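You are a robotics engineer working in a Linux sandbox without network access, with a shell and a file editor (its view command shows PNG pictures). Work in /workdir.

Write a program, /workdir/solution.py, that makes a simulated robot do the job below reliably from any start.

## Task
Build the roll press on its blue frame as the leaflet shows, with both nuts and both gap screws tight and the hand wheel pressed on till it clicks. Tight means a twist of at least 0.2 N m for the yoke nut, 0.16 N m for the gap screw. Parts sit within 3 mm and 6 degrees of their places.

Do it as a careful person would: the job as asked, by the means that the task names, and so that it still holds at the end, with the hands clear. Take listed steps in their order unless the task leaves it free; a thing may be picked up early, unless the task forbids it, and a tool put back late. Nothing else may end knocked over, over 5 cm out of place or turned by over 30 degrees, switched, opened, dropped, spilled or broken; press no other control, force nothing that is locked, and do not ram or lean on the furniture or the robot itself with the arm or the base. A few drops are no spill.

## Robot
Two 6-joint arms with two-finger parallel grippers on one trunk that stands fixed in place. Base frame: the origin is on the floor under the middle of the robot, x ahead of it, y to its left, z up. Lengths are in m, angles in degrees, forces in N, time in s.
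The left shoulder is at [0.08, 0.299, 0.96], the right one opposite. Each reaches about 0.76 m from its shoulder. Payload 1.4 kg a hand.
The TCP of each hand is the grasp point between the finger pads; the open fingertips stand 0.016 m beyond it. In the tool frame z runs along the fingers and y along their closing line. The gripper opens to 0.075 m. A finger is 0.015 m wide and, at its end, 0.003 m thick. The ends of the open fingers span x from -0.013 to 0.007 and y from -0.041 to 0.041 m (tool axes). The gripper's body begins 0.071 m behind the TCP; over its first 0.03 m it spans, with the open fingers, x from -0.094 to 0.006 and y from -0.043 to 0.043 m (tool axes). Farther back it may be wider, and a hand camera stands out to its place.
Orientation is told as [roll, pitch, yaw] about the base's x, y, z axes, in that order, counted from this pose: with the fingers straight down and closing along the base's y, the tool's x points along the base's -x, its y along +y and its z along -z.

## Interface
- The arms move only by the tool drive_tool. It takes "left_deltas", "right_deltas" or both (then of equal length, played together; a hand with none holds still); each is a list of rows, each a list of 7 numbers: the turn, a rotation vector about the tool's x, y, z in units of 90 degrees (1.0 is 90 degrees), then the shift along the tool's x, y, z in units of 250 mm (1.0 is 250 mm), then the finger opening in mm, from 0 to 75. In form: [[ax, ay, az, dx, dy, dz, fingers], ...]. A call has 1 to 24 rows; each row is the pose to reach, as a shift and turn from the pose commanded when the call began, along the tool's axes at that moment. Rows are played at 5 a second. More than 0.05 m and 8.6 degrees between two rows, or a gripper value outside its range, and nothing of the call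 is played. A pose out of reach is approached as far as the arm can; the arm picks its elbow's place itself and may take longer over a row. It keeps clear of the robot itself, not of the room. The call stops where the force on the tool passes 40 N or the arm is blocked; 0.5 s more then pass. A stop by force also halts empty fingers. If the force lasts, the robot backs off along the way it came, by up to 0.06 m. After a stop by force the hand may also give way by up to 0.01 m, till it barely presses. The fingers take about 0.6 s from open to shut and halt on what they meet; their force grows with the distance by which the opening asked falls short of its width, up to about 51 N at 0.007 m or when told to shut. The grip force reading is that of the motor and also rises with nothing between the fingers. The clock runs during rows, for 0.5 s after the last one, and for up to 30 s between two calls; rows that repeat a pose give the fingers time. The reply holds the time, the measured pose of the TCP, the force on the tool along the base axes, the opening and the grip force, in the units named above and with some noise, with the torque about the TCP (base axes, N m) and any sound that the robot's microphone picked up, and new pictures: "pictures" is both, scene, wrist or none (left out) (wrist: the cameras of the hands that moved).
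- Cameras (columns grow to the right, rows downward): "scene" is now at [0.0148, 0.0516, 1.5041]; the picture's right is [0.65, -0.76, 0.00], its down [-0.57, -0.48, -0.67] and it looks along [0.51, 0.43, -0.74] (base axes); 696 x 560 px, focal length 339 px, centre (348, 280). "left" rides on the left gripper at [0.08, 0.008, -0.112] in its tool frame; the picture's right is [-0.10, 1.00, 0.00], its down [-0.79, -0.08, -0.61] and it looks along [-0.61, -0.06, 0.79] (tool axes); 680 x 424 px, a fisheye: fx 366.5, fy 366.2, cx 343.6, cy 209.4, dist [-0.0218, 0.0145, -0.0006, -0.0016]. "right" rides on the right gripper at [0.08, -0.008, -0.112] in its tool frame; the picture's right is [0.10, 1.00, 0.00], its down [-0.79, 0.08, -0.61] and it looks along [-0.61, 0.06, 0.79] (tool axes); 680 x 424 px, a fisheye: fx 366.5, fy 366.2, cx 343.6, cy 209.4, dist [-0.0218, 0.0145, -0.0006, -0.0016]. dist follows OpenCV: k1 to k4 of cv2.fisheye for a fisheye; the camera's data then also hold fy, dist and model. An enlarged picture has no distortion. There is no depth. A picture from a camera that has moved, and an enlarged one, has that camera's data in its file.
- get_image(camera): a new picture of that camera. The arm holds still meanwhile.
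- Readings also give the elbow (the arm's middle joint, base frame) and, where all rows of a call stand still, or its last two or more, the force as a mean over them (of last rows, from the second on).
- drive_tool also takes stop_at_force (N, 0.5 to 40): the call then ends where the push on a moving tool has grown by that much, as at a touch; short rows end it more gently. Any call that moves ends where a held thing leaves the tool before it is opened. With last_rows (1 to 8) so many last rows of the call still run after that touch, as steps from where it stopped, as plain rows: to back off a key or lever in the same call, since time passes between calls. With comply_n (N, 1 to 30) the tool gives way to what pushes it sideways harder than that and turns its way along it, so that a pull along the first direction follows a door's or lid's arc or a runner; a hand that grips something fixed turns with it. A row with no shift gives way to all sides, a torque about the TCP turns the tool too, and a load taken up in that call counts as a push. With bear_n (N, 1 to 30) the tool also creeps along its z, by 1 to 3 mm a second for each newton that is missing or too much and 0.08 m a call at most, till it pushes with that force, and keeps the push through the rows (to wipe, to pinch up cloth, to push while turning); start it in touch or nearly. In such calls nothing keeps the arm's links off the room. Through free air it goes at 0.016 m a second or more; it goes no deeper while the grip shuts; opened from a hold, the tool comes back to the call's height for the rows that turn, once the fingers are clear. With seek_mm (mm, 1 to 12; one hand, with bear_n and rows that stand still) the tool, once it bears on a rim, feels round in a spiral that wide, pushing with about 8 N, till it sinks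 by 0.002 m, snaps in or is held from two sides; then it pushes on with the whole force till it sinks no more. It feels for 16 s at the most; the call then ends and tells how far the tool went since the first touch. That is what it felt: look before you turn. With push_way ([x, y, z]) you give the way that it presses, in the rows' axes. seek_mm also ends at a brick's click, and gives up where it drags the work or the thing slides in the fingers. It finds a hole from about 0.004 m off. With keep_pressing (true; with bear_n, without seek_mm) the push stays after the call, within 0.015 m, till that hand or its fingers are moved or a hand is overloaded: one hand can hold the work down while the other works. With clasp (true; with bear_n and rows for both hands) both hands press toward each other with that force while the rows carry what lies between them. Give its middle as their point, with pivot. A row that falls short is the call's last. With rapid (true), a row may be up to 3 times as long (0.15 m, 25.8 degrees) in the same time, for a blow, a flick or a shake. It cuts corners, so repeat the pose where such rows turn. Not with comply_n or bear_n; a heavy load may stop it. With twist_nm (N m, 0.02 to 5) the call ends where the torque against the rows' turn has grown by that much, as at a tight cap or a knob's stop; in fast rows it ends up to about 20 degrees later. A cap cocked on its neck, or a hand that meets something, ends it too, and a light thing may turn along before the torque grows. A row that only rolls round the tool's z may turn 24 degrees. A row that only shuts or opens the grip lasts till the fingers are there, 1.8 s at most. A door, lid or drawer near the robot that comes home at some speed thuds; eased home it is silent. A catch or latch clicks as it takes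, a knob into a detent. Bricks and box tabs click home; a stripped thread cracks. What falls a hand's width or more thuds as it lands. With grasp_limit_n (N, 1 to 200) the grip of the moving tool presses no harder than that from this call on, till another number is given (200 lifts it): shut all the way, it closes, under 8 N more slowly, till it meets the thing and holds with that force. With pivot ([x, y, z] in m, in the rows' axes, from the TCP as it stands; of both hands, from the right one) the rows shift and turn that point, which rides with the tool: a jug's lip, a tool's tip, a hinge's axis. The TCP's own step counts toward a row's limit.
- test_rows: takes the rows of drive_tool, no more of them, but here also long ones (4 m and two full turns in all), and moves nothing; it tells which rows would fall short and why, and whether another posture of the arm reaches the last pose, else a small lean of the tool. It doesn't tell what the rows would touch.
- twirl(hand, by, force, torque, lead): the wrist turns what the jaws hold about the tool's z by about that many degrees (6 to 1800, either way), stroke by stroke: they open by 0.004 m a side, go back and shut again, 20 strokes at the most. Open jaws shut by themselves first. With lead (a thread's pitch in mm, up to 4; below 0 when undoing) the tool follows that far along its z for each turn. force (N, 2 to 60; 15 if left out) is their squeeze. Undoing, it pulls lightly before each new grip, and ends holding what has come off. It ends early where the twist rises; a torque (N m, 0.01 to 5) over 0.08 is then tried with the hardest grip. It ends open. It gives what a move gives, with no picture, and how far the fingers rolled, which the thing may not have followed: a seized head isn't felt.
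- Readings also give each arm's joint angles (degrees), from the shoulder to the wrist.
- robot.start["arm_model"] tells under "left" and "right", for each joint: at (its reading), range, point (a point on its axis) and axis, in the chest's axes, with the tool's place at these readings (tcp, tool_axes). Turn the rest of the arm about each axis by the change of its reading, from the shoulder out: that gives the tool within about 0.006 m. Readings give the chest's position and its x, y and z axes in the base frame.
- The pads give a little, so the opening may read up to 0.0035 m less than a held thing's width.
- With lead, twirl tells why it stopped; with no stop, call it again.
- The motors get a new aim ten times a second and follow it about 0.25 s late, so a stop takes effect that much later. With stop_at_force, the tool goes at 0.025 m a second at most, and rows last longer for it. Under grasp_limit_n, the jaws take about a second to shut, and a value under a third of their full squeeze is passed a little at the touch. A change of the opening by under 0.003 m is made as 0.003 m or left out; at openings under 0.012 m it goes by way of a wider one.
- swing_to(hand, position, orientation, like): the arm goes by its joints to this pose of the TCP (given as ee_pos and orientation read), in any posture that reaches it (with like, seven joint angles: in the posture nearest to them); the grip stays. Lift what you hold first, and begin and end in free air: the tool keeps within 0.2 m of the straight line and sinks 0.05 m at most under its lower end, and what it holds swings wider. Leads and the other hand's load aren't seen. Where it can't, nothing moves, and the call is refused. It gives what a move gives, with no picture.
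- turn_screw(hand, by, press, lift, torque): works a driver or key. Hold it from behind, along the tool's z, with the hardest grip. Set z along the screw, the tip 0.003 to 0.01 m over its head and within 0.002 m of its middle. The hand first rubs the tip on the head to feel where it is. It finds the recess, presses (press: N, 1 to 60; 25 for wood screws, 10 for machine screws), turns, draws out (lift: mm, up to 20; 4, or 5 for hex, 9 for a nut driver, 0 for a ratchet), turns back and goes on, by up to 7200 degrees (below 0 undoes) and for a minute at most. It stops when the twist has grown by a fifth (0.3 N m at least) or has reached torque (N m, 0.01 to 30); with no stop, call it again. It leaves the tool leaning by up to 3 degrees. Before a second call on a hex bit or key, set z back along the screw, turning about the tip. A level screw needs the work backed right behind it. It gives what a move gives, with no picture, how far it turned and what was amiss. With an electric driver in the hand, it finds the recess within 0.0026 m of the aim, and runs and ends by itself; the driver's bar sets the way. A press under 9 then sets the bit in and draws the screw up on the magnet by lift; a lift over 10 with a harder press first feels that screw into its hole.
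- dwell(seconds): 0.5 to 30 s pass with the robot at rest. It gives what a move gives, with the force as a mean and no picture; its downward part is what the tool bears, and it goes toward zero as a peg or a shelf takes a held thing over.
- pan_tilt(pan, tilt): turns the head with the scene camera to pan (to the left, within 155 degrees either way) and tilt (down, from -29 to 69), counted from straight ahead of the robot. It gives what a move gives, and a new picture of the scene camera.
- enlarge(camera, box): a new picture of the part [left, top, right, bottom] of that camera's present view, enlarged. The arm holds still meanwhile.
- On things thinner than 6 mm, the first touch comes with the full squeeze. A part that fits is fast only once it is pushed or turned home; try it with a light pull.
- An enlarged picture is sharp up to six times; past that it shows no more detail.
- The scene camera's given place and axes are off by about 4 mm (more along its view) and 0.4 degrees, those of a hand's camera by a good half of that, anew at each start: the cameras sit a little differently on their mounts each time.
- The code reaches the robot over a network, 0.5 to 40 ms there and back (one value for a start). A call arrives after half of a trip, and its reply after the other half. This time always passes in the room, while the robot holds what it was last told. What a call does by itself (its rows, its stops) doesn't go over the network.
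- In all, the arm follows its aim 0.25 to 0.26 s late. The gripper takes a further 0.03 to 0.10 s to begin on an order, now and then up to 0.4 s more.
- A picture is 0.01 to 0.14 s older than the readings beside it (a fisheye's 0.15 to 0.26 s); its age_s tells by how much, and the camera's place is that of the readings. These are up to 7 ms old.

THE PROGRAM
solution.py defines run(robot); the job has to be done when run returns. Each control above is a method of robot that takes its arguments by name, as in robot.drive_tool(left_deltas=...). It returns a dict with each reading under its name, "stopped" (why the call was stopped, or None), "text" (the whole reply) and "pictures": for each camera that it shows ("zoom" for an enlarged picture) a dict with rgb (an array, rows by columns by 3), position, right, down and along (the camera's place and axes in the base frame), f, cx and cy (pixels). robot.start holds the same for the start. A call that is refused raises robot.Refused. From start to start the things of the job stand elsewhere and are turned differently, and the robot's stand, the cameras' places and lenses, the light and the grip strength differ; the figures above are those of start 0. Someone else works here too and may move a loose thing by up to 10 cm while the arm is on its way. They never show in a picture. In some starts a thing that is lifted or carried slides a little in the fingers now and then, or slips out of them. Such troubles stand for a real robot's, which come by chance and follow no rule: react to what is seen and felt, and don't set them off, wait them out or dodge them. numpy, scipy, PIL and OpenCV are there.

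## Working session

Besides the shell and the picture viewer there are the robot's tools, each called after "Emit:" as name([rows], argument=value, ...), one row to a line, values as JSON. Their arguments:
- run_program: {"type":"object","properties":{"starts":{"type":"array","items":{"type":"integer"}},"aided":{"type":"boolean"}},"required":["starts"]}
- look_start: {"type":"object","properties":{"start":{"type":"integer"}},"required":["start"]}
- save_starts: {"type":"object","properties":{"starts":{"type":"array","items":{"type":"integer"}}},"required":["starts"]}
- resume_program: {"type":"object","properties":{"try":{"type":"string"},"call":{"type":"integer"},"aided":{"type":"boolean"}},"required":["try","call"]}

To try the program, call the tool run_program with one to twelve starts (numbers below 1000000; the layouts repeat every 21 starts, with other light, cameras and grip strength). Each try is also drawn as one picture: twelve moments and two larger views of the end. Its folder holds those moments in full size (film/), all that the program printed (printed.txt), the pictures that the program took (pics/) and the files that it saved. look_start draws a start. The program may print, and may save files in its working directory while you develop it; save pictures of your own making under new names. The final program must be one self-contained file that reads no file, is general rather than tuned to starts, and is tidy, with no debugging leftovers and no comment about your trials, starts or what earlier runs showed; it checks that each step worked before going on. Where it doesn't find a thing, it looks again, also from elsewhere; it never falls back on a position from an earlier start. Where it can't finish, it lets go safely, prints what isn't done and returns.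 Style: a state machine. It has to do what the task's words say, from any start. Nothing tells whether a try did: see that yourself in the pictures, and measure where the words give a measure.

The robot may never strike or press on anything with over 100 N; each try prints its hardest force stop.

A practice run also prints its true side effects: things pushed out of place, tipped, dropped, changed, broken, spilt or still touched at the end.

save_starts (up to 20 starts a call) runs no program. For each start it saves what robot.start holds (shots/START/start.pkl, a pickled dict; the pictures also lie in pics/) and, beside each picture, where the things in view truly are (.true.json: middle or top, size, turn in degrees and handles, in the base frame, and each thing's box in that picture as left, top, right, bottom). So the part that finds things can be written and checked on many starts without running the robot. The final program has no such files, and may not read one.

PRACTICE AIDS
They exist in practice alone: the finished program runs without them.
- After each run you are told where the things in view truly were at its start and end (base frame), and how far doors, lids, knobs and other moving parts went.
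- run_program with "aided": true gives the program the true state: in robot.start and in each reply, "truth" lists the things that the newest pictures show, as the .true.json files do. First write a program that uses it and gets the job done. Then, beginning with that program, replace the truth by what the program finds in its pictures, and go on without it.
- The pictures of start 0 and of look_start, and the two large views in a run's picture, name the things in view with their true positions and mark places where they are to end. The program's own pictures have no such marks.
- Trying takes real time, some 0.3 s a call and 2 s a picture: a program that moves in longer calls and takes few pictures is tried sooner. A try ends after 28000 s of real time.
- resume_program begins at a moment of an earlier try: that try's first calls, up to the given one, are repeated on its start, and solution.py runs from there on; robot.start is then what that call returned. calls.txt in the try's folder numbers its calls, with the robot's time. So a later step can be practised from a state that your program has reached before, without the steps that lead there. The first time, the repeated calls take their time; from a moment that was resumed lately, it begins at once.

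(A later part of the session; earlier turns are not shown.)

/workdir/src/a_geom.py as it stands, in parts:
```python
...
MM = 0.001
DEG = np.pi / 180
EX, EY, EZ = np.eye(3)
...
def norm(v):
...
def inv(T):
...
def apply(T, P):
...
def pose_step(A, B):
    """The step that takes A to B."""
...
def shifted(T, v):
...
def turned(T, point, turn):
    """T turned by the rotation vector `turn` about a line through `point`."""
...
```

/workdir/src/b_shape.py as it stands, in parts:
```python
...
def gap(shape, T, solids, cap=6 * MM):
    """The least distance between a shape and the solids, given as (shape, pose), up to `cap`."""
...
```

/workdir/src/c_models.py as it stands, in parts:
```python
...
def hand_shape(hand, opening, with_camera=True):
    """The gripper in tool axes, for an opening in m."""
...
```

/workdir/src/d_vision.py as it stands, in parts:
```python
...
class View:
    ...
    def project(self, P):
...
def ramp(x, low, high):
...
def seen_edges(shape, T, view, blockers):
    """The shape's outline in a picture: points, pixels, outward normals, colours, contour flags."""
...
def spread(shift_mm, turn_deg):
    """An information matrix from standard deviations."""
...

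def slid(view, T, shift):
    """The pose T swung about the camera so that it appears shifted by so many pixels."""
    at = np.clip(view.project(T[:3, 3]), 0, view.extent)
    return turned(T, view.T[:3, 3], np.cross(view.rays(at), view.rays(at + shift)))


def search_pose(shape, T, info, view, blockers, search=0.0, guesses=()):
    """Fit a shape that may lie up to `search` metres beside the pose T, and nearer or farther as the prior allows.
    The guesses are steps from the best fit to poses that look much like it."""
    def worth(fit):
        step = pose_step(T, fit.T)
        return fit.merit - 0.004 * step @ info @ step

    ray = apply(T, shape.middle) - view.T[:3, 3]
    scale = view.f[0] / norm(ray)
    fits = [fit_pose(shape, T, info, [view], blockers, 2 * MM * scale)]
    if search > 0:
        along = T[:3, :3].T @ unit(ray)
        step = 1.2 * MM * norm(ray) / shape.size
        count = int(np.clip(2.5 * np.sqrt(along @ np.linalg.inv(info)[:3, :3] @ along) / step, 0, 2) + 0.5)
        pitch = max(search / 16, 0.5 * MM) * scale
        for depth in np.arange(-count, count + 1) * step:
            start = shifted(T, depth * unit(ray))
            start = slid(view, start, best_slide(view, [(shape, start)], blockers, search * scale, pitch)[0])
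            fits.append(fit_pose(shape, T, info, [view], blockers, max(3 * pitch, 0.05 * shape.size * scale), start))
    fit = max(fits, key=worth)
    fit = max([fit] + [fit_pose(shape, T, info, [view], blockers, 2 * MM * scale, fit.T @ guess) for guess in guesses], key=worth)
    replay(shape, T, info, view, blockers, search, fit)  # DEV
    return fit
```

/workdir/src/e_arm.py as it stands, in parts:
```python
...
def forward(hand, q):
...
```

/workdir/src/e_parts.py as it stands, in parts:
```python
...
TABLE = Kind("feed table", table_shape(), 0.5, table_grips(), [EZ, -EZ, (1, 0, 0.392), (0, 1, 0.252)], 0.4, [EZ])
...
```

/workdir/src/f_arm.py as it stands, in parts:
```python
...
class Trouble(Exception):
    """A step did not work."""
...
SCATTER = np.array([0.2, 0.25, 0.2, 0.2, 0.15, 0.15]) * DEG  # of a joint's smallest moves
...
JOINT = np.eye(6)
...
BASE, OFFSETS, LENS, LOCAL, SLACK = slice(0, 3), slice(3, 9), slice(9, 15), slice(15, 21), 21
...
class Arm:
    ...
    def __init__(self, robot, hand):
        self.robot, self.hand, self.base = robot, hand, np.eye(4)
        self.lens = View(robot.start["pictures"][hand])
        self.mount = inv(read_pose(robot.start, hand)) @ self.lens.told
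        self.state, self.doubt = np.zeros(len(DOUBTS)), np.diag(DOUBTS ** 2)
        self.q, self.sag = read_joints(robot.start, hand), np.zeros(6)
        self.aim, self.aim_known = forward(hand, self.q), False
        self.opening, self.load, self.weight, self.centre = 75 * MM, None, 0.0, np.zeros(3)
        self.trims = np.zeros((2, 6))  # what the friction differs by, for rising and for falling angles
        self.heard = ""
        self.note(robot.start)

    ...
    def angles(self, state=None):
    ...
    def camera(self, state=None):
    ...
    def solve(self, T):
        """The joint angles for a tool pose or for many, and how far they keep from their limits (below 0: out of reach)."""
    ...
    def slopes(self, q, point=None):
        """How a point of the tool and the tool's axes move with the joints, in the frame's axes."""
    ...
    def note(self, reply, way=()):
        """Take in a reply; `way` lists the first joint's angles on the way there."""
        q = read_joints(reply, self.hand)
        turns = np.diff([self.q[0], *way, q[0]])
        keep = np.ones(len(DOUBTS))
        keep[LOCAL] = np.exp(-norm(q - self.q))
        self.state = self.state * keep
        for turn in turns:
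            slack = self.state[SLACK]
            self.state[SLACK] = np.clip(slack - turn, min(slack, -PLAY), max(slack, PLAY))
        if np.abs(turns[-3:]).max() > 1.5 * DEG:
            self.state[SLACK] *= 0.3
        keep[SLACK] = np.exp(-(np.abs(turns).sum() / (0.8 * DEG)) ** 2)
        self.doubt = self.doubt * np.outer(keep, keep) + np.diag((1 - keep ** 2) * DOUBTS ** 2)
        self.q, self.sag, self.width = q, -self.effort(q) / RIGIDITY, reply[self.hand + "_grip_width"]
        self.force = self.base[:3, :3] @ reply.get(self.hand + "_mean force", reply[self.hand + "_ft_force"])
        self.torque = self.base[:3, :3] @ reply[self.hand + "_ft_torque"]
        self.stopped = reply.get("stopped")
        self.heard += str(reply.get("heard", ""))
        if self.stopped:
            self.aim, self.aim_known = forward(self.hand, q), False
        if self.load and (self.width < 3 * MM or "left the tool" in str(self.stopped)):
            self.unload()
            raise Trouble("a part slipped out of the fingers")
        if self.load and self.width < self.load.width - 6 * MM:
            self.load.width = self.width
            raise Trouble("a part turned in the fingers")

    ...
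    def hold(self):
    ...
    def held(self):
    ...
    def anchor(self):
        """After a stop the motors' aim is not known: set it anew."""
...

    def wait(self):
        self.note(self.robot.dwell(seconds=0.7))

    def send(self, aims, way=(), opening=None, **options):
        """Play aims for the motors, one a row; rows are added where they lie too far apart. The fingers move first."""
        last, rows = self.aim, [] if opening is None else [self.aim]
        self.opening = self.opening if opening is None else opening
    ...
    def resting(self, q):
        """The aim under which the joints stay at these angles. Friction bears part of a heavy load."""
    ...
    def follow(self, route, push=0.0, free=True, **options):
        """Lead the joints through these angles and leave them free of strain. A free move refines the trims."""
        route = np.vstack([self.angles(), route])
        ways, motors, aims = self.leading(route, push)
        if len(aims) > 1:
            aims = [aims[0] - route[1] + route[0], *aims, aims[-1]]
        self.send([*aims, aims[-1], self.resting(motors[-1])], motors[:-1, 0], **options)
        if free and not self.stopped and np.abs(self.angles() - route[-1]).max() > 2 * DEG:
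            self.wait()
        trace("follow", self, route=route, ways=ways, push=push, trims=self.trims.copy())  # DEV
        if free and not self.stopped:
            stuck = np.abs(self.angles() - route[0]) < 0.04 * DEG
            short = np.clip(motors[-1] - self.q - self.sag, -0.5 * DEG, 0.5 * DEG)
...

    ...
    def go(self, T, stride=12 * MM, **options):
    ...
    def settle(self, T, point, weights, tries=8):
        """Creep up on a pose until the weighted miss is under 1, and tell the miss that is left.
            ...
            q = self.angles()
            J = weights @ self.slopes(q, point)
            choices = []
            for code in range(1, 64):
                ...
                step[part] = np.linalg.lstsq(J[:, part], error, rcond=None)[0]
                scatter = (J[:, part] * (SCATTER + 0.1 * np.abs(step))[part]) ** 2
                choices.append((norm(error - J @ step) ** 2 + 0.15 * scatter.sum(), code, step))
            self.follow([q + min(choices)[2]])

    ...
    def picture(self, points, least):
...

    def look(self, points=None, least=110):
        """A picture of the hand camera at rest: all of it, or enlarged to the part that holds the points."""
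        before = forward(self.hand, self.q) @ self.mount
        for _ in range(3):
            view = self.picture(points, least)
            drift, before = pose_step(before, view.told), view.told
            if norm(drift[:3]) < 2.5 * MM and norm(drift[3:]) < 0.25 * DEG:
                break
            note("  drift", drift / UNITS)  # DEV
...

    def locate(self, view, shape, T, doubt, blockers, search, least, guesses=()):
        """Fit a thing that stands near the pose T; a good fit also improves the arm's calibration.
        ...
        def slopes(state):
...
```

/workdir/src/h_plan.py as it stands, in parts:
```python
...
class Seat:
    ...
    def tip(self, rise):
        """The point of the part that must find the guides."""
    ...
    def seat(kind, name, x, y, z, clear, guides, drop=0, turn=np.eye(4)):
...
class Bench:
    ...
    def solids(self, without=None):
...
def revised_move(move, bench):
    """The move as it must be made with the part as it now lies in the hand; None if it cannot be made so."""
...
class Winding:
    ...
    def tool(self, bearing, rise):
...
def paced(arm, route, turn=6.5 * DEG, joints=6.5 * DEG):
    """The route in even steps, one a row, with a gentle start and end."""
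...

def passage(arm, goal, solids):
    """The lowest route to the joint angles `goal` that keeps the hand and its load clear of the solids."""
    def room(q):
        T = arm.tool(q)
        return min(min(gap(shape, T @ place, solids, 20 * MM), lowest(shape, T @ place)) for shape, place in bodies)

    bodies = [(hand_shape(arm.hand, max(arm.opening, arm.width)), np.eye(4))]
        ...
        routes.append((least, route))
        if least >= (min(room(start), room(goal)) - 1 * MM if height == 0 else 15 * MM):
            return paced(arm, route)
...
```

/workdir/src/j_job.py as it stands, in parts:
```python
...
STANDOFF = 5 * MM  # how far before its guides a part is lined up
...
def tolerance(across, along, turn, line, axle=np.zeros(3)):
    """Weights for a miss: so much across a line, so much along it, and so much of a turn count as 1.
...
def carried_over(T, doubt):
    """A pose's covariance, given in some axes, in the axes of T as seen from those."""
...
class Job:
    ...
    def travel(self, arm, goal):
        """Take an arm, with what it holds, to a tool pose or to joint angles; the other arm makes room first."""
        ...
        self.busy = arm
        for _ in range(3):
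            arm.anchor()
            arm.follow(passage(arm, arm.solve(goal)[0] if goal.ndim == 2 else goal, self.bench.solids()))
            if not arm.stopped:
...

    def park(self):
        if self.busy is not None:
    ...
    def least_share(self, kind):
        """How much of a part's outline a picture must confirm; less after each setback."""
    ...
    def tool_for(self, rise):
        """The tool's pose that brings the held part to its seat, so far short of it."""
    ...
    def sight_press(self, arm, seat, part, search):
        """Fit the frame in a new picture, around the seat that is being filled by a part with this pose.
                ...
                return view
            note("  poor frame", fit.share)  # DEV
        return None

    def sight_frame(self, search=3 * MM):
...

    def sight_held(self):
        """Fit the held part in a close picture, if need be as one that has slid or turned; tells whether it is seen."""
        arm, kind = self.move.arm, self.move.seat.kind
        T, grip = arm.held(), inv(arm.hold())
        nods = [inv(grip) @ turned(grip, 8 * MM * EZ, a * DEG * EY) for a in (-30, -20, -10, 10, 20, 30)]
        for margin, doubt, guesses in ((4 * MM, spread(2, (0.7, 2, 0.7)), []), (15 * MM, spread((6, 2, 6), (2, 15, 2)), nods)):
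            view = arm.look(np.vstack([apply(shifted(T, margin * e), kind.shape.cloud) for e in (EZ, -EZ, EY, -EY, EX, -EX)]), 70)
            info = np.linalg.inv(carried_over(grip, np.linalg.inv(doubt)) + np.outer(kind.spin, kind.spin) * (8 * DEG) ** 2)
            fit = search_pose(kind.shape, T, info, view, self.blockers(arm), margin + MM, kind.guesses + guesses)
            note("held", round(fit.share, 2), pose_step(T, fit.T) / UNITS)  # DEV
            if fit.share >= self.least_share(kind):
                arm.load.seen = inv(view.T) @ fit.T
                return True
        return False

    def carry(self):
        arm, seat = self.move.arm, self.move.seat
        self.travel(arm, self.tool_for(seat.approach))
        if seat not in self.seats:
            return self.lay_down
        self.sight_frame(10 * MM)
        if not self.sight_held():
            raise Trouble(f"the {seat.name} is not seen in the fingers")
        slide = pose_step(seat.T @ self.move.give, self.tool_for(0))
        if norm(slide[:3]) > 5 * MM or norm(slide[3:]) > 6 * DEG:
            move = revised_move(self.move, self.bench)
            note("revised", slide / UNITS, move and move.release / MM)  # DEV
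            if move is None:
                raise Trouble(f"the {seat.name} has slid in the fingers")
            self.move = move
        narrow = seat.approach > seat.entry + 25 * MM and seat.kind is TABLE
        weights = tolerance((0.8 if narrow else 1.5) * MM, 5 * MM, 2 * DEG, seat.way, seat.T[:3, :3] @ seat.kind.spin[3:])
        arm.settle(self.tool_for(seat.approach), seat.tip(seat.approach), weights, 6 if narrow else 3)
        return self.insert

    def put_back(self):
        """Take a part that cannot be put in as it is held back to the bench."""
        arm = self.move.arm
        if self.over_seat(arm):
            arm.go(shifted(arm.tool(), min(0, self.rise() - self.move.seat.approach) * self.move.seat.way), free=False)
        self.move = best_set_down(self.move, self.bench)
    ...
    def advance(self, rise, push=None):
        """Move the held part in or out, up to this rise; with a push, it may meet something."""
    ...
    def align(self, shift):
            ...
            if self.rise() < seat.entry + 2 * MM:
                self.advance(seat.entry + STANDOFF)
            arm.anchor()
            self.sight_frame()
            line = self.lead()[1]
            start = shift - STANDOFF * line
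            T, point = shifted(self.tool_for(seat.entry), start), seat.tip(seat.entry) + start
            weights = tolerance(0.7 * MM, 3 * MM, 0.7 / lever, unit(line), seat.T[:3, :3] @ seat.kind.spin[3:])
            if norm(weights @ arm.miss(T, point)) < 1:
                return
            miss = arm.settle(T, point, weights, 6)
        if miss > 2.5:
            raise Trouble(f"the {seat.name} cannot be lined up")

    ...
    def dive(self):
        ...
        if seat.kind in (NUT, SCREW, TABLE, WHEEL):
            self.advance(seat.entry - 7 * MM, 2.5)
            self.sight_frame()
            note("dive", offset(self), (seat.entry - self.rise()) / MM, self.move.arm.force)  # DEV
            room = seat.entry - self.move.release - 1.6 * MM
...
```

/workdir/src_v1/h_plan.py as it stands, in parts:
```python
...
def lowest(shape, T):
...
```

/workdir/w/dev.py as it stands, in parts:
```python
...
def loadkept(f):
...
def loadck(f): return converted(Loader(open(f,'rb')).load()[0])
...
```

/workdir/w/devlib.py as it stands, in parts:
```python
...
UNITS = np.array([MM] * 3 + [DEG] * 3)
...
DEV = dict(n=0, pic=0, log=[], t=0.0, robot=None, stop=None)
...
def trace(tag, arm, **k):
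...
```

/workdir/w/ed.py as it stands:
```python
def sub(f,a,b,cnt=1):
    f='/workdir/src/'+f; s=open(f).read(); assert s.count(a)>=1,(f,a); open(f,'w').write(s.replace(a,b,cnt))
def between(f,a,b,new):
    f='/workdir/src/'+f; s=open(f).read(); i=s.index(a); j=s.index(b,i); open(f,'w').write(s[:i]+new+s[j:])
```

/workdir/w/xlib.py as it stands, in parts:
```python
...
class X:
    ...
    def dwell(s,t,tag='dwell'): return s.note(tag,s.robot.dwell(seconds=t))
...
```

```bash
cd /workdir; export OMP_NUM_THREADS=1; f(){ awk -v a=$2 -v b=$3 '{n=substr($1,2)+0} n>=a&&n<=b' runs/038_start$1/notes.txt | sed -E 's/ +/ /g; s/\[ /[/g; s/ \]/]/g' | cut -c1-170; echo; }; f 207 942 956; for s in 201 202 203 204 205 206 207 208 209 210 211; do grep -B1 -E "slipped" runs/038_start$s/notes.txt | grep -v "^--" | cut -c1-90 | sed "s/^/$s /"; done; cat > w/t62.py <<'E'
exec(open('/workdir/w/dev.py').read())
L=pickle.load(open('/workdir/runs/038_start207/log.pkl','rb'))
job=loadck(sorted(glob.glob('/workdir/runs/038_start207/c094*_carry.ck'))[0]); arm=job.move.arm
print('held',arm.held()[:3,3]/MM,'goal',job.move.seat.T[:3,3]/MM)
r=passage(arm,arm.solve(job.tool_for(job.move.seat.approach))[0],job.bench.solids())
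for i,q in enumerate(r):
    T=arm.tool(q); H=T@inv(arm.hold())
    print(i,(H[:3,3]/MM).round(0),round(gap(TABLE.shape,H,job.bench.solids(),0.05)/MM),round(gap(hand_shape(arm.hand,arm.width),T,job.bench.solids(),0.05)/MM))
E
python3 w/t62.py
```

```text
[942 1732s] settled 6 4.12 [-2.28 -1.61 -11.95 -0.46 0.1 -0.02]
[942 1732s] TROUBLE the rear feed table cannot be lined up
[942 1732s] == recover rear feed table
[942 1732s] == put_back rear feed table
[943 1734s] == carry rear feed table
[945 1742s] STOPPED drive_tool stopped in row 12 (right hand): the held thing left the tool; the commanded pose is now the measured one
[945 1742s] TROUBLE a part slipped out of the fingers
[945 1742s] == recover rear feed table
[945 1742s] == survey rear feed table
[955 1748s] stock 3 of 3 [] [('feed t', [-31, -288], 0.79, [0.9, 0.0, 0.4])]
[955 1748s] == choose rear feed table
[955 1748s] plan rear feed table spare (13.4, [('r', 12), ('l', 214)], 41) [0.48 0.05 -0.88] [-0.17 0.62 -0.77] 0.0
[955 1748s] == pick rear feed table

203 [821 1559s] STOPPED drive_tool stopped in row 8 (right hand): the held thing left the tool
203 [821 1559s] TROUBLE a part slipped out of the fingers
205 [129 220s] HEARD thud
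205 [129 220s] TROUBLE a part slipped out of the fingers
207 [945 1742s] STOPPED drive_tool stopped in row 12 (right hand): the held thing left the too
207 [945 1742s] TROUBLE a part slipped out of the fingers
207 [1061 1916s] STOPPED drive_tool stopped in row 6 (right hand): the held thing left the too
207 [1061 1916s] TROUBLE a part slipped out of the fingers
208 [408 639s] STOPPED drive_tool stopped in row 5 (left hand): the held thing left the tool; 
208 [408 639s] TROUBLE a part slipped out of the fingers
208 [551 872s] STOPPED drive_tool stopped in row 8 (right hand): the held thing left the tool;
208 [551 872s] TROUBLE a part slipped out of the fingers
209 [273 455s] STOPPED drive_tool stopped in row 7 (left hand): the held thing left the tool; 
209 [273 455s] TROUBLE a part slipped out of the fingers
held [52.98  4.25 93.  ] goal [-165. -295.    0.]
0 [ 55.   5. 104.] 21 18
1 [ 59.   8. 134.] 25 36
2 [ 62.   1. 153.] 31 43
3 [ 64. -16. 161.] 24 50
4 [ 64. -34. 169.] 29 50
5 [ 61. -52. 176.] 36 50
6 [ 58. -71. 182.] 32 50
7 [ 52. -90. 187.] 31 50
8 [  44. -109.  191.] 36 50
9 [  35. -127.  194.] 39 50
10 [  23. -146.  196.] 50 50
11 [  11. -164.  197.] 50 50
12 [  -4. -182.  197.] 50 50
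13 [ -20. -199.  195.] 50 50
14 [ -37. -215.  193.] 50 50
15 [ -55. -231.  189.] 50 50
16 [ -75. -246.  183.] 50 50
17 [ -95. -259.  177.] 50 50
18 [-117. -272.  169.] 50 50
19 [-139. -283.  160.] 50 50
20 [-161. -293.  150.] 50 50
21 [-165. -295.  129.] 50 50
22 [-165. -295.  107.] 50 50
23 [-165. -295.   86.] 50 50
24 [-165. -295.   65.] 50 50
25 [-165. -295.   45.] 50 50
26 [-165. -295.   38.] 50 50
```

```bash
cd /workdir; export OMP_NUM_THREADS=1; grep -n "slid(" src/*.py; python3 - <<'E'
exec(open('w/ed.py').read())
sub('d_vision.py','''def slid(view, T, shift):
    """The pose T swung about the camera so that it appears shifted by so many pixels."""
    at = np.clip(view.project(T[:3, 3]), 0, view.extent)
''','''def slid(view, T, point, shift):
    """The pose T swung about the camera so that the point appears shifted by so many pixels."""
    at = np.clip(view.project(point), 0, view.extent)
''')
sub('d_vision.py','''    ray = apply(T, shape.middle) - view.T[:3, 3]
    scale''','''    centre = apply(T, np.vstack([shape.middle, seen_edges(shape, T, view, blockers)[0]]).mean(0))
    ray = centre - view.T[:3, 3]
    scale''')
sub('d_vision.py','slid(view, start, best_slide','slid(view, start, centre, best_slide')
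E
cat > w/t63.py <<'E'
exec(open('/workdir/w/dev.py').read())
for a in sys.argv[1:]:
    run,r=a.split(':'); lo,hi=map(int,r.split('-'))
    for f in sorted(glob.glob(f'/workdir/runs/{run}/k*_frame.pkl')):
        n=int(os.path.basename(f)[1:5])
        if lo<=n<=hi:
            shape,T,info,v,bl,search,old=loadkept(f)
            fit=search_pose(shape,T,info,v,bl,search)
            c=lambda f:((inv(f.T)@v.T)[:3,3]-(inv(T)@v.T)[:3,3])/MM
            print(run[-3:],n,round(search/MM),'old',round(old.share,2),c(old).round(1),'new',round(fit.share,2),fit.count,c(fit).round(1))
E
python3 w/t63.py 038_start202:703-725 038_start204:788-889 038_start207:899-935 038_start209:798-843 | sed -E 's/ +/ /g; s/\[ /[/g; s/ \]/]/g'
```

```text
src/d_vision.py:227:def slid(view, T, shift):
src/d_vision.py:250:            start = slid(view, start, best_slide(view, [(shape, start)], blockers, search * scale, pitch)[0])
202 703 10 old 0.15 [-0.9 1.6 -0.6] new 0.54 77 [-2.1 2.4 -0.6]
202 704 22 old 0.2 [-0.7 2. -0.6] new 0.55 78 [-2.1 2.4 -0.6]
202 713 3 old 0.47 [-0.3 -0.4 -0.7] new 0.46 75 [-0.3 -0.5 -0.7]
202 717 3 old 0.06 [0.1 -0.2 0.] new 0.06 9 [0.1 -0.2 0.]
202 718 15 old 0.55 [0. -0.1 -1.1] new 0.56 88 [-0. -0. -1.1]
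202 720 3 old 0.19 [-0.2 0.1 0.3] new 0.19 27 [-0.2 0. 0.3]
202 721 15 old 0.34 [0. 0. 0.2] new 0.35 52 [0. 0. 0.2]
202 725 3 old 0.58 [0.1 -0.2 0.6] new 0.58 103 [0.1 -0.2 0.6]
204 789 10 old 0.65 [1.7 2.8 -0.1] new 0.65 113 [1.7 2.8 -0.1]
204 798 3 old 0.54 [0. -0.7 -0.2] new 0.53 95 [0. -0.7 -0.2]
204 801 3 old 0.62 [0.1 -0. -0.] new 0.62 94 [0.1 -0.1 -0.]
204 803 3 old 0.3 [0.1 -0. -0.4] new 0.29 45 [0.1 0. -0.4]
204 804 15 old 0.07 [-0. 0. -0.] new 0.08 12 [-0. 0. -0.]
204 826 10 old 0.7 [0.9 1.9 0.9] new 0.7 89 [0.9 1.9 1.]
204 836 3 old 0.49 [0.2 -0.4 2.9] new 0.49 84 [0.2 -0.4 2.9]
204 838 3 old 0.01 [0.1 0. -0.] new 0.01 2 [0.1 0. -0.]
204 839 15 old 0.01 [0. 0. -0.] new 0.01 2 [0.1 0. -0.]
204 861 10 old 0.73 [0.9 2.7 0.4] new 0.72 98 [0.9 2.8 0.5]
204 870 3 old 0.34 [-0.3 -1.1 -1.9] new 0.34 57 [-0.3 -1.1 -1.9]
204 875 3 old 0.55 [-0. 0. 0.7] new 0.56 86 [-0. 0. 0.7]
204 877 3 old 0.01 [-0. 0. -0.] new 0.01 1 [-0. 0. -0.]
204 878 15 old 0.32 [-0. 0. 0.] new 0.33 50 [0. -0. -0.]
204 882 3 old 0.36 [-0.1 -0.1 0.2] new 0.37 56 [-0.1 -0.1 0.2]
204 887 3 old 0.58 [0.1 -0.1 0.7] new 0.58 89 [0.1 -0.1 0.7]
204 889 3 old 0.3 [0.1 0. 0.1] new 0.31 48 [0.1 0. 0.1]
207 899 10 old 0.2 [-0.2 0.4 -1.1] new 0.19 26 [-0.3 0.5 -1.1]
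207 900 22 old 0.26 [0.4 -0. 1.8] new 0.26 35 [0.3 -0. 1.9]
207 910 3 old 0.63 [0.7 -0.6 -2.5] new 0.65 102 [0.6 -0.5 -2.5]
207 919 3 old 0.4 [-0.3 -1. 0.1] new 0.4 59 [-0.2 -1. 0.1]
207 928 3 old 0.39 [0. -0.3 -1.3] new 0.39 60 [0. -0.3 -1.3]
207 935 3 old 0.69 [0.2 -0.2 0.5] new 0.7 111 [0.2 -0.2 0.5]
209 798 10 old 0.2 [1.7 0.6 1.5] new 0.21 27 [1.9 0.7 1.5]
209 799 22 old 0.75 [0.7 1.9 0.] new 0.76 99 [0.7 2. 0.1]
209 808 3 old 0.56 [-0.1 -0.7 -3.1] new 0.56 101 [-0.1 -0.7 -3.1]
209 810 3 old 0.03 [-0. 0. 0.] new 0.03 4 [-0. 0. 0.]
209 811 15 old 0.03 [-0. -0. -0.] new 0.03 5 [-0. -0. -0.]
209 830 10 old 0.65 [0.4 1.4 -0.3] new 0.65 86 [0.4 1.4 -0.3]
209 834 3 old 0.7 [-0.1 -0.1 0.4] new 0.7 112 [-0.1 -0.2 0.4]
209 841 3 old 0.69 [-0.1 -0.1 -0.1] new 0.71 114 [-0.1 -0.1 -0.1]
209 843 3 old 0.37 [0.1 0.1 0.] new 0.37 55 [0.1 0.1 0.]
```

```bash
cd /workdir; export OMP_NUM_THREADS=1; cat > w/t64.py <<'E'
exec(open('/workdir/w/dev.py').read())
for a in sys.argv[1:]:
    run,r=a.split(':'); lo,hi=map(int,r.split('-')); L=pickle.load(open(f'/workdir/runs/{run}/log.pkl','rb'))
    for f in sorted(glob.glob(f'/workdir/runs/{run}/k*_frame.pkl')):
        n=int(os.path.basename(f)[1:5])
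        if lo<=n<=hi:
            shape,T,info,v,bl,search,old=loadkept(f)
            e=[e for e in L if e['n']<n and e['tag']=='follow'][-1]
            job=loadck(sorted(glob.glob(f'/workdir/runs/{run}/c*_finish.ck')+glob.glob(f'/workdir/runs/{run}/c*_insert.ck'))[-1]); arm=[a for a in job.arms if a.hand==e['hand']][0]
            read=forward(e['hand'],e['q'])@arm.mount
            loose=carried_over(inv(v.T),np.linalg.inv(spread(4,0.3))); fit=search_pose(shape,T,np.linalg.inv(loose),v,bl,8*MM)
            cam=(inv(fit.T)@v.T)[:3,3]
            print(run[-3:],n,e['n'],'told-read',((v.told-read)[:3,3]/MM).round(1),'sh',round(fit.share,2),'true-told',((cam-apply(job.bench.base,v.told[:3,3]))/MM).round(1),'true-believed',((cam-v.T[:3,3])/MM).round(1))
E
python3 w/t64.py 038_start202:703-725 038_start204:788-889 038_start209:798-843 | sed -E 's/ +/ /g; s/\[ /[/g; s/ \]/]/g'
```

```text
202 703 702 told-read [-0.3 -0.2 0.2] sh 0.56 true-told [1.3 2.4 -6.8] true-believed [-2.2 2.9 -0.7]
202 704 702 told-read [-0.3 -0.3 0.2] sh 0.57 true-told [1.4 2.4 -6.8] true-believed [-2.1 2.9 -0.6]
202 713 712 told-read [-0.5 -0. -0.1] sh 0.61 true-told [-1.3 3. -7.3] true-believed [-2.5 -0.2 -0.9]
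202 717 716 told-read [-0.3 -0.4 -0.2] sh 0.72 true-told [2.7 1.7 -4.4] true-believed [1.8 -1.4 2.6]
202 718 716 told-read [-0.9 -0.5 -0.7] sh 0.71 true-told [1.3 1.2 -7.4] true-believed [-0.3 -1.9 -1.]
202 720 719 told-read [-0.2 -0.3 0.2] sh 0.35 true-told [-1.4 2.9 -8.] true-believed [-2.3 0.1 0.2]
202 721 719 told-read [-0.2 -0.3 0.3] sh 0.56 true-told [-5.5 4.4 -8.4] true-believed [-6.4 1.6 -0.1]
202 725 722 told-read [-0.5 -0.2 -0.1] sh 0.69 true-told [2.6 0.1 -7.] true-believed [1.1 -2.4 0.8]
204 789 788 told-read [0.8 0.2 -0.7] sh 0.64 true-told [1.5 5.7 -8.5] true-believed [1.8 3.2 -0.1]
204 798 797 told-read [0.2 0. -0.7] sh 0.55 true-told [1.8 4.9 -8.5] true-believed [0. -0.8 -0.2]
204 801 800 told-read [0.2 0.3 -0.7] sh 0.65 true-told [1.9 4.7 -8.4] true-believed [0. -0.2 0.2]
204 803 802 told-read [0.3 0. -0.5] sh 0.36 true-told [1.9 5.4 -9.4] true-believed [0.1 0.2 -0.6]
204 804 802 told-read [0.5 -0.2 -0.1] sh 0.33 true-told [2.2 5.4 -9.9] true-believed [0.6 0. -0.7]
204 826 825 told-read [0.3 0.2 -0.7] sh 0.7 true-told [1.2 4.6 -7.6] true-believed [0.9 2.2 0.9]
204 836 835 told-read [0.4 0.2 -0.8] sh 0.69 true-told [4.2 2.8 -4.7] true-believed [2.9 -2.6 2.9]
204 838 837 told-read [0.2 -0.1 -0.7] sh 0.61 true-told [0.4 4.8 -8.5] true-believed [-1. -0.1 -3.5]
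204 839 837 told-read [-0. -0.5 -0.7] sh 0.61 true-told [0.9 5.2 -8.5] true-believed [-0.8 -0.1 -3.5]
204 861 860 told-read [0.2 0.2 -0.8] sh 0.73 true-told [1.3 5.6 -7.8] true-believed [0.9 3.1 0.4]
204 870 869 told-read [0.6 -0. -0.3] sh 0.35 true-told [0.8 4.7 -10.1] true-believed [-0.3 -1.3 -1.8]
204 875 874 told-read [0.5 0.3 -1.] sh 0.59 true-told [0.8 4.1 -8.4] true-believed [0.1 -0.1 0.9]
204 877 876 told-read [0.7 -0.2 -0.2] sh 0.33 true-told [0.5 4.7 -11.4] true-believed [0.3 0.3 -2.]
204 878 876 told-read [0.8 -0.2 -0.] sh 0.31 true-told [-1.5 5.9 -9.8] true-believed [-1.7 1.4 -0.2]
204 882 879 told-read [0.3 0.2 -0.6] sh 0.62 true-told [-3.5 1.6 -9.3] true-believed [-3.8 -2. -0.3]
204 887 886 told-read [0.2 0.1 -0.6] sh 0.67 true-told [1.8 2.9 -8.2] true-believed [1.5 -0.6 0.7]
204 889 888 told-read [0.3 -0.1 -0.6] sh 0.35 true-told [1.5 4.4 -8.1] true-believed [1.1 0.5 0.2]
209 798 797 told-read [0.1 0.1 0.4] sh 0.31 true-told [3. -1.2 -4.4] true-believed [-1.5 -0.5 5.6]
209 799 797 told-read [0.1 0.1 0.4] sh 0.76 true-told [5.2 1.6 -9.9] true-believed [0.6 2.2 0.1]
209 808 807 told-read [0.4 -0.4 1.5] sh 0.6 true-told [4.4 2.1 -14.] true-believed [-1.3 -0.9 -3.]
209 810 809 told-read [-0.1 0.1 0.6] sh 0.72 true-told [5.8 0.6 -10.6] true-believed [-0.1 -0.8 2.6]
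209 811 809 told-read [-0.1 0.1 0.7] sh 0.73 true-told [5.6 0.2 -10.7] true-believed [-0.3 -1.2 2.6]
209 830 829 told-read [0.1 0.2 0.5] sh 0.65 true-told [4.9 1. -10.5] true-believed [0.3 1.7 -0.2]
209 834 833 told-read [-0.1 -0.1 0.8] sh 0.71 true-told [5.7 1.6 -10.5] true-believed [0.1 -0.5 0.4]
209 841 840 told-read [-0. 0.1 0.6] sh 0.71 true-told [5.2 1.3 -10.4] true-believed [-0.1 -0.2 -0.]
209 843 842 told-read [-0.3 -0.1 0.7] sh 0.41 true-told [6.2 1.1 -10.3] true-believed [1.1 -0.2 0.2]
```

```bash
cd /workdir; export OMP_NUM_THREADS=1
python3 - <<'E'
exec(open('w/ed.py').read())
between('f_arm.py','    def look(self','    def locate(','''    def look(self, points=None, least=110):
        """A picture of the hand camera at rest: all of it, or enlarged to the part that holds the points."""
        for _ in range(3):
            if self.moving:
                self.wait()
        return self.picture(points, least)

''')
sub('f_arm.py','''    def wait(self):
        self.note(self.robot.dwell(seconds=0.7))
''','''    def wait(self):
        before = self.tool()
        self.note(self.robot.dwell(seconds=0.5))
        self.moving = norm((self.tool() - before)[:3, 3]) > 1.5 * MM
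        trace("wait", self, drift=pose_step(before, self.tool()))  # DEV
''')
sub('f_arm.py','''        self.stopped = reply.get("stopped")
''','''        self.stopped, self.moving = reply.get("stopped"), True
        self.trail = self.trail[-200:] + [q]
''')
sub('f_arm.py','''        self.heard = ""
''','''        self.heard, self.trail = "", []  # the sounds so far, and the joint angles that it has lately passed through
''')
sub('f_arm.py','''        self.send([*aims, aims[-1], self.resting(motors[-1])], motors[:-1, 0], **options)
''','''        trail = self.trail
        self.send([*aims, aims[-1], self.resting(motors[-1])], motors[:-1, 0], **options)
        if not self.stopped:
            self.trail = trail + list(route[1:-1]) + [self.q]
''')
sub('f_arm.py','''                scatter = (J[:, part] * (SCATTER + 0.1 * np.abs(step))[part]) ** 2
''','''                scatter = (J[:, part] * (SCATTER + stretched + 0.1 * np.abs(step))[part]) ** 2
''')
sub('f_arm.py','''            J = weights @ self.slopes(q, point)
''','''            J, stretched = weights @ self.slopes(q, point), 0.7 * DEG * ramp(-q[2], -55 * DEG, -30 * DEG) * JOINT[2]
''')
sub('h_plan.py','''def passage(arm, goal, solids):
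    """The lowest route to the joint angles `goal` that keeps the hand and its load clear of the solids."""
    def room(q):
        T = arm.tool(q)
        return min(min(gap(shape, T @ place, solids, 20 * MM), lowest(shape, T @ place)) for shape, place in bodies)
''','''def way_back(arm, distance):
    """The route by which the arm came, backward, up to where the tool was so far from here."""
    route = [arm.angles()]
    for q in arm.trail[::-1]:
        route.append(q)
        if norm((arm.tool(q) - arm.tool())[:3, 3]) > distance:
            break
    return paced(arm, route)


def passage(arm, goal, solids, berth):
    """The lowest route to the joint angles `goal` that keeps the hand and its load so far from the solids."""
    def room(q):
        T = arm.tool(q)
        return min(min(gap(shape, T @ place, solids, berth + 5 * MM), lowest(shape, T @ place)) for shape, place in bodies)
''')
sub('h_plan.py','if height == 0 else 15 * MM):','if height == 0 else berth):')
between('j_job.py','        for _ in range(3):\n            arm.anchor()\n            arm.follow(passage','    def park(','''        for berth in (15 * MM, 20 * MM, 45 * MM):
            arm.anchor()
            arm.follow(passage(arm, arm.solve(goal)[0] if goal.ndim == 2 else goal, self.bench.solids(), berth))
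            if not arm.stopped:
                return
            if berth > 15 * MM:
                arm.anchor()
                arm.follow(way_back(arm, 60 * MM), free=False)
        raise Trouble("the arm is held up on its way")

''')
sub('j_job.py','''            note("  poor frame", fit.share)  # DEV
''','''            note("  poor frame", fit.share)  # DEV
            arm.doubt[LOCAL, LOCAL] += np.linalg.inv(spread(3, 0.2))
''')
between('j_job.py','    def sight_held(self):','    def put_back(','''    def sight_held(self):
        """Fit the held part in a close picture, if need be as one that has slid or turned; tells whether it is seen."""
        arm, kind = self.move.arm, self.move.seat.kind
        T, grip, blockers = arm.held(), inv(arm.hold()), self.blockers(arm)
        nods = [inv(grip) @ turned(grip, 8 * MM * EZ, a * DEG * EY) for a in (-30, -20, -10, 10, 20, 30)]
        if seen_edges(kind.shape, T, arm.lens.at(arm.camera()), blockers)[4].sum() < 15:
            return False
        for margin, doubt, guesses in ((4 * MM, spread(2, (0.7, 2, 0.7)), []), (15 * MM, spread((6, 2, 6), (2, 15, 2)), nods)):
            view = arm.look(np.vstack([apply(shifted(T, margin * e), kind.shape.cloud) for e in (EZ, -EZ, EY, -EY, EX, -EX)]), 70)
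            info = np.linalg.inv(carried_over(grip, np.linalg.inv(doubt)) + np.outer(kind.spin, kind.spin) * (8 * DEG) ** 2)
            fit = search_pose(kind.shape, arm.held(), info, view, self.blockers(arm), margin + MM, kind.guesses + guesses)
            note("held", round(fit.share, 2), fit.count, pose_step(arm.held(), fit.T) / UNITS)  # DEV
            if fit.share >= self.least_share(kind):
                arm.load.seen = inv(view.T) @ fit.T
                return True
        return False

    def revise(self):
        """Make sure that the part can be put in as it now lies in the fingers."""
        seat = self.move.seat
        slide = pose_step(seat.T @ self.move.give, self.tool_for(0))
        if norm(slide[:3]) > 5 * MM or norm(slide[3:]) > 6 * DEG:
            move = revised_move(self.move, self.bench)
            note("revised", slide / UNITS, move and move.release / MM)  # DEV
            if move is None:
                raise Trouble(f"the {seat.name} has slid in the fingers")
            self.move = move

    def carry(self):
        arm, seat = self.move.arm, self.move.seat
        self.travel(arm, self.tool_for(seat.approach))
        if seat not in self.seats:
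            return self.lay_down
        self.sight_frame(10 * MM)
        if not self.sight_held():
            raise Trouble(f"the {seat.name} is not seen in the fingers")
        self.revise()
        narrow = seat.approach > seat.entry + 25 * MM and seat.kind is TABLE
        weights = tolerance((1.2 if narrow else 1.5) * MM, 8 * MM, 2 * DEG, seat.way, seat.T[:3, :3] @ seat.kind.spin[3:])
        arm.settle(self.tool_for(seat.approach), seat.tip(seat.approach), weights, 6 if narrow else 3)
        return self.insert

''')
sub('j_job.py','''        if miss > 2.5:
            raise Trouble(f"the {seat.name} cannot be lined up")''','''        if miss > 5:
            raise Trouble(f"the {seat.name} cannot be lined up")''')
sub('j_job.py','weights = tolerance(0.7 * MM, 3 * MM, 0.7 / lever','weights = tolerance(0.7 * MM, 4 * MM, 0.7 / lever')
sub('j_job.py','''            self.advance(seat.entry - 7 * MM, 2.5)
            self.sight_frame()
''','''            self.advance(seat.entry - 7 * MM, 2.5)
            self.sight_press(self.move.arm, seat, self.move.arm.held(), 3 * MM)
''')
sub('j_job.py','''                self.advance(seat.entry + STANDOFF)
                self.sight_held()
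''','''                self.advance(seat.entry + STANDOFF)
                if not self.sight_held() and tries > 1:
                    arm.go(self.tool_for(seat.approach))
                    self.sight_held()
                    self.revise()
                    arm.go(self.tool_for(seat.entry + STANDOFF + 2 * MM))
                self.revise()
''')
E
grep -n "not where" runs/038_start2*/notes.txt | cut -c10-110
```

```text
start201/notes.txt:407:[586 982s] TROUBLE the yoke nut is not where it was seen
start201/notes.txt:422:[613 1050s] TROUBLE the yoke nut is not where it was seen
start202/notes.txt:44:[63 120s] TROUBLE the half bearing is not where it was seen
start203/notes.txt:19:[39 81s] TROUBLE the half bearing is not where it was seen
start203/notes.txt:666:[801 1531s] TROUBLE the feed table is not where it was seen
start204/notes.txt:326:[413 723s] TROUBLE the yoke nut is not where it was seen
start205/notes.txt:420:[708 1042s] TROUBLE the yoke nut is not where it was seen
start205/notes.txt:486:[850 1228s] TROUBLE the yoke nut is not where it was seen
start206/notes.txt:194:[244 408s] TROUBLE the half bearing is not where it was seen
start207/notes.txt:240:[370 582s] TROUBLE the half bearing is not where it was seen
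start207/notes.txt:248:[383 613s] TROUBLE the half bearing is not where it was seen
start207/notes.txt:287:[452 719s] TROUBLE the half bearing is not where it was seen
start208/notes.txt:129:[218 324s] TROUBLE the lower roll is not where it was seen
start208/notes.txt:274:[423 670s] TROUBLE the half bearing is not where it was seen
start209/notes.txt:634:[748 1460s] TROUBLE the feed table is not where it was seen
start211/notes.txt:377:[623 871s] TROUBLE the yoke nut is not where it was seen
```

```bash
cd /workdir; export OMP_NUM_THREADS=1; f(){ awk -v a=$2 -v b=$3 '{n=substr($1,2)+0} n>=a&&n<=b' runs/038_start$1/notes.txt | grep -E "part |stock|plan|TROUB" | sed -E 's/ +/ /g; s/\[ /[/g; s/ \]/]/g' | cut -c1-150 | sed "s/^/$1 /"; }; f 202 58 74; f 203 34 52; f 203 796 812; f 204 409 425; f 206 240 256; f 207 362 396; f 207 448 465; f 208 210 230; f 208 418 436; f 209 742 760;  python3 w/k.py 5 0.5 038_start202:63 038_start203:39,801 038_start204:413 038_start206:244 038_start207:370,383,452 038_start208:218,423 038_start209:748
```

```text
202 [58 103s] plan right lower half bearing right (1.2, [('r', 161)], 4) [0.5 -0.01 -0.87] [0.5 0. -0.87] 7.5
202 [63 120s] part half bearing 0.0 [0.18 -0.02 0.05 -0. -0. 0.02]
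202 [63 120s] TROUBLE the half bearing is not where it was seen
203 [34 65s] plan left lower half bearing left (1.5, [('l', 73)], 0) [0.49 0.09 -0.87] [0.5 0. -0.87] 22.5
203 [39 81s] part half bearing 0.0 [-0.08 -0.01 -0.02 0. 0. 0.01]
203 [39 81s] TROUBLE the half bearing is not where it was seen
203 [51 89s] stock 16 of 16 [0.66 0.] [('half b', [-143, 135], 0.77)]
203 [51 89s] plan left lower half bearing left (1.7, [('l', 161)], 4) [0.49 0.1 -0.87] [0.5 0. -0.87] 18.75
203 [798 1528s] part feed table 0.55 [1.32 -3.01 -0.06 -0.05 -0.14 -0.07]
203 [801 1531s] part feed table 0.36 [-0.63 3.64 -0.68 -0.13 -0.18 0.61]
203 [801 1531s] TROUBLE the feed table is not where it was seen
203 [811 1539s] stock 2 of 2 [] [('feed t', [146, -266], 0.71)]
203 [811 1539s] plan front feed table front (3.2, [('r', 143)], 1) [0.75 0.18 -0.64] [0.77 0. -0.64] 0.0
204 [409 709s] plan right yoke nut right (1.3, [('r', 43)], 1) [0.64 0. -0.77] [0.43 0.48 -0.77] 0.0
204 [413 723s] part yoke nut 0.0 [0. 0. 0. 0. 0. 0.]
204 [413 723s] TROUBLE the yoke nut is not where it was seen
204 [422 728s] stock 6 of 6 [] [('yoke n', [-59, -329], 0.87)]
204 [422 728s] plan right yoke nut right (1.7, [('r', 44)], 1) [0.71 0. -0.71] [0.53 0.47 -0.71] 0.0
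204 [424 739s] part yoke nut 0.63 [-1.97 -2.95 -0.01 0.01 -0.03 0.]
206 [241 401s] plan left upper half bearing left (4.2, [('l', 593)], 6) [0.61 -0.19 -0.77] [0.64 0. -0.77] 11.917
206 [244 408s] part half bearing 0.0 [0. 0. 0. 0. 0. 0.]
206 [244 408s] TROUBLE the half bearing is not where it was seen
206 [254 419s] stock 10 of 10 [] [('half b', [-101, -167], 0.7, [-0.0, 0.0, -1.0])]
206 [254 419s] plan left upper half bearing left (4.8, [('l', 553)], 12) [0.62 -0.34 -0.71] [0.71 0. -0.71] 13.0
207 [367 574s] plan left upper half bearing left (4.1, [('l', 593)], 10) [0.64 0. -0.77] [0.64 0. -0.77] 11.917
207 [370 582s] part half bearing 0.3 [0.56 -5. 0.32 0.04 0.01 -2.15]
207 [370 582s] TROUBLE the half bearing is not where it was seen
207 [380 593s] stock 10 of 10 [] [('half b', [-164, -178], 0.89, [-0.0, 0.0, -1.0])]
207 [380 593s] plan left upper half bearing left (4.1, [('l', 592)], 11) [0.57 -0.01 -0.82] [0.57 0. -0.82] 13.0
207 [383 613s] part half bearing 0.1 [0.64 -9.52 -0.04 0.05 -0. 1.82]
207 [383 613s] TROUBLE the half bearing is not where it was seen
207 [393 624s] stock 10 of 10 [] [('half b', [-164, -178], 0.88, [-0.0, 0.0, -1.0])]
207 [393 624s] plan left upper half bearing left (4.2, [('l', 509)], 4) [0.57 -0.01 -0.82] [0.57 0. -0.82] 13.0
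207 [452 719s] part half bearing 0.0 [0. 0. 0. 0. 0. 0.]
207 [452 719s] TROUBLE the half bearing is not where it was seen
207 [462 725s] stock 9 of 9 [] [('half b', [-182, -318], 0.89, [-0.0, 0.0, -1.0])]
207 [462 725s] plan right upper half bearing right (1.8, [('r', 591)], 10) [0.5 -0.05 -0.87] [0.5 0. -0.87] 2.167
207 [464 736s] part half bearing 0.93 [-0.3 -1.33 0.09 0.02 0.08 -0.41]
208 [216 321s] plan lower roll lower (0.7, [('l', 3)], 0) [-0. -0.36 -0.93] [0.38 -0.34 -0.86] 0.0
208 [218 324s] part lower roll 0.26 [9.01 -1.13 0.14 0.04 0.92 1.35]
208 [218 324s] TROUBLE the lower roll is not where it was seen
208 [230 332s] stock 14 of 14 [0.52 0.] [('lower ', [-162, 35], 0.48)]
208 [230 332s] plan lower roll lower (1.0, [('r', 9)], 3) [0.06 0.33 -0.94] [0.38 0.34 -0.86] 0.0
208 [419 650s] stock 10 of 10 [] [('half b', [-173, -216], 0.79, [-0.0, 0.0, -1.0])]
208 [419 650s] plan left upper half bearing left (4.8, [('l', 553)], 11) [0.69 -0.16 -0.71] [0.71 0. -0.71] 13.0
208 [423 670s] part half bearing 0.0 [0. 0. 0. 0. 0. 0.]
208 [423 670s] TROUBLE the half bearing is not where it was seen
208 [433 682s] stock 10 of 10 [] [('half b', [-160, -143], 0.74, [-0.0, 0.0, -1.0])]
208 [433 682s] plan left upper half bearing left (3.3, [('l', 591)], 12) [0.5 -0.05 -0.87] [0.5 0. -0.87] 13.0
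208 [436 702s] part half bearing 0.94 [-0.7 -0.04 0.01 0.01 -0.02 -0.89]
209 [742 1449s] plan rear feed table spare (15.1, [('r', 64), ('l', 214)], 44) [0.76 -0.11 -0.64] [0. 0.77 -0.64] 0.0
209 [745 1457s] part feed table 0.72 [-1.33 1.68 -0.04 -0.1 -0.06 0.27]
209 [748 1460s] part feed table 0.33 [0.27 -3.37 0.03 -0.15 -0. -0.16]
209 [748 1460s] TROUBLE the feed table is not where it was seen
209 [758 1470s] stock 3 of 3 [] [('feed t', [135, -179], 0.87)]
209 [758 1470s] plan rear feed table spare (15.5, [('r', 31), ('l', 214)], 44) [0.81 -0.12 -0.57] [0. 0.82 -0.57] 0.0
```

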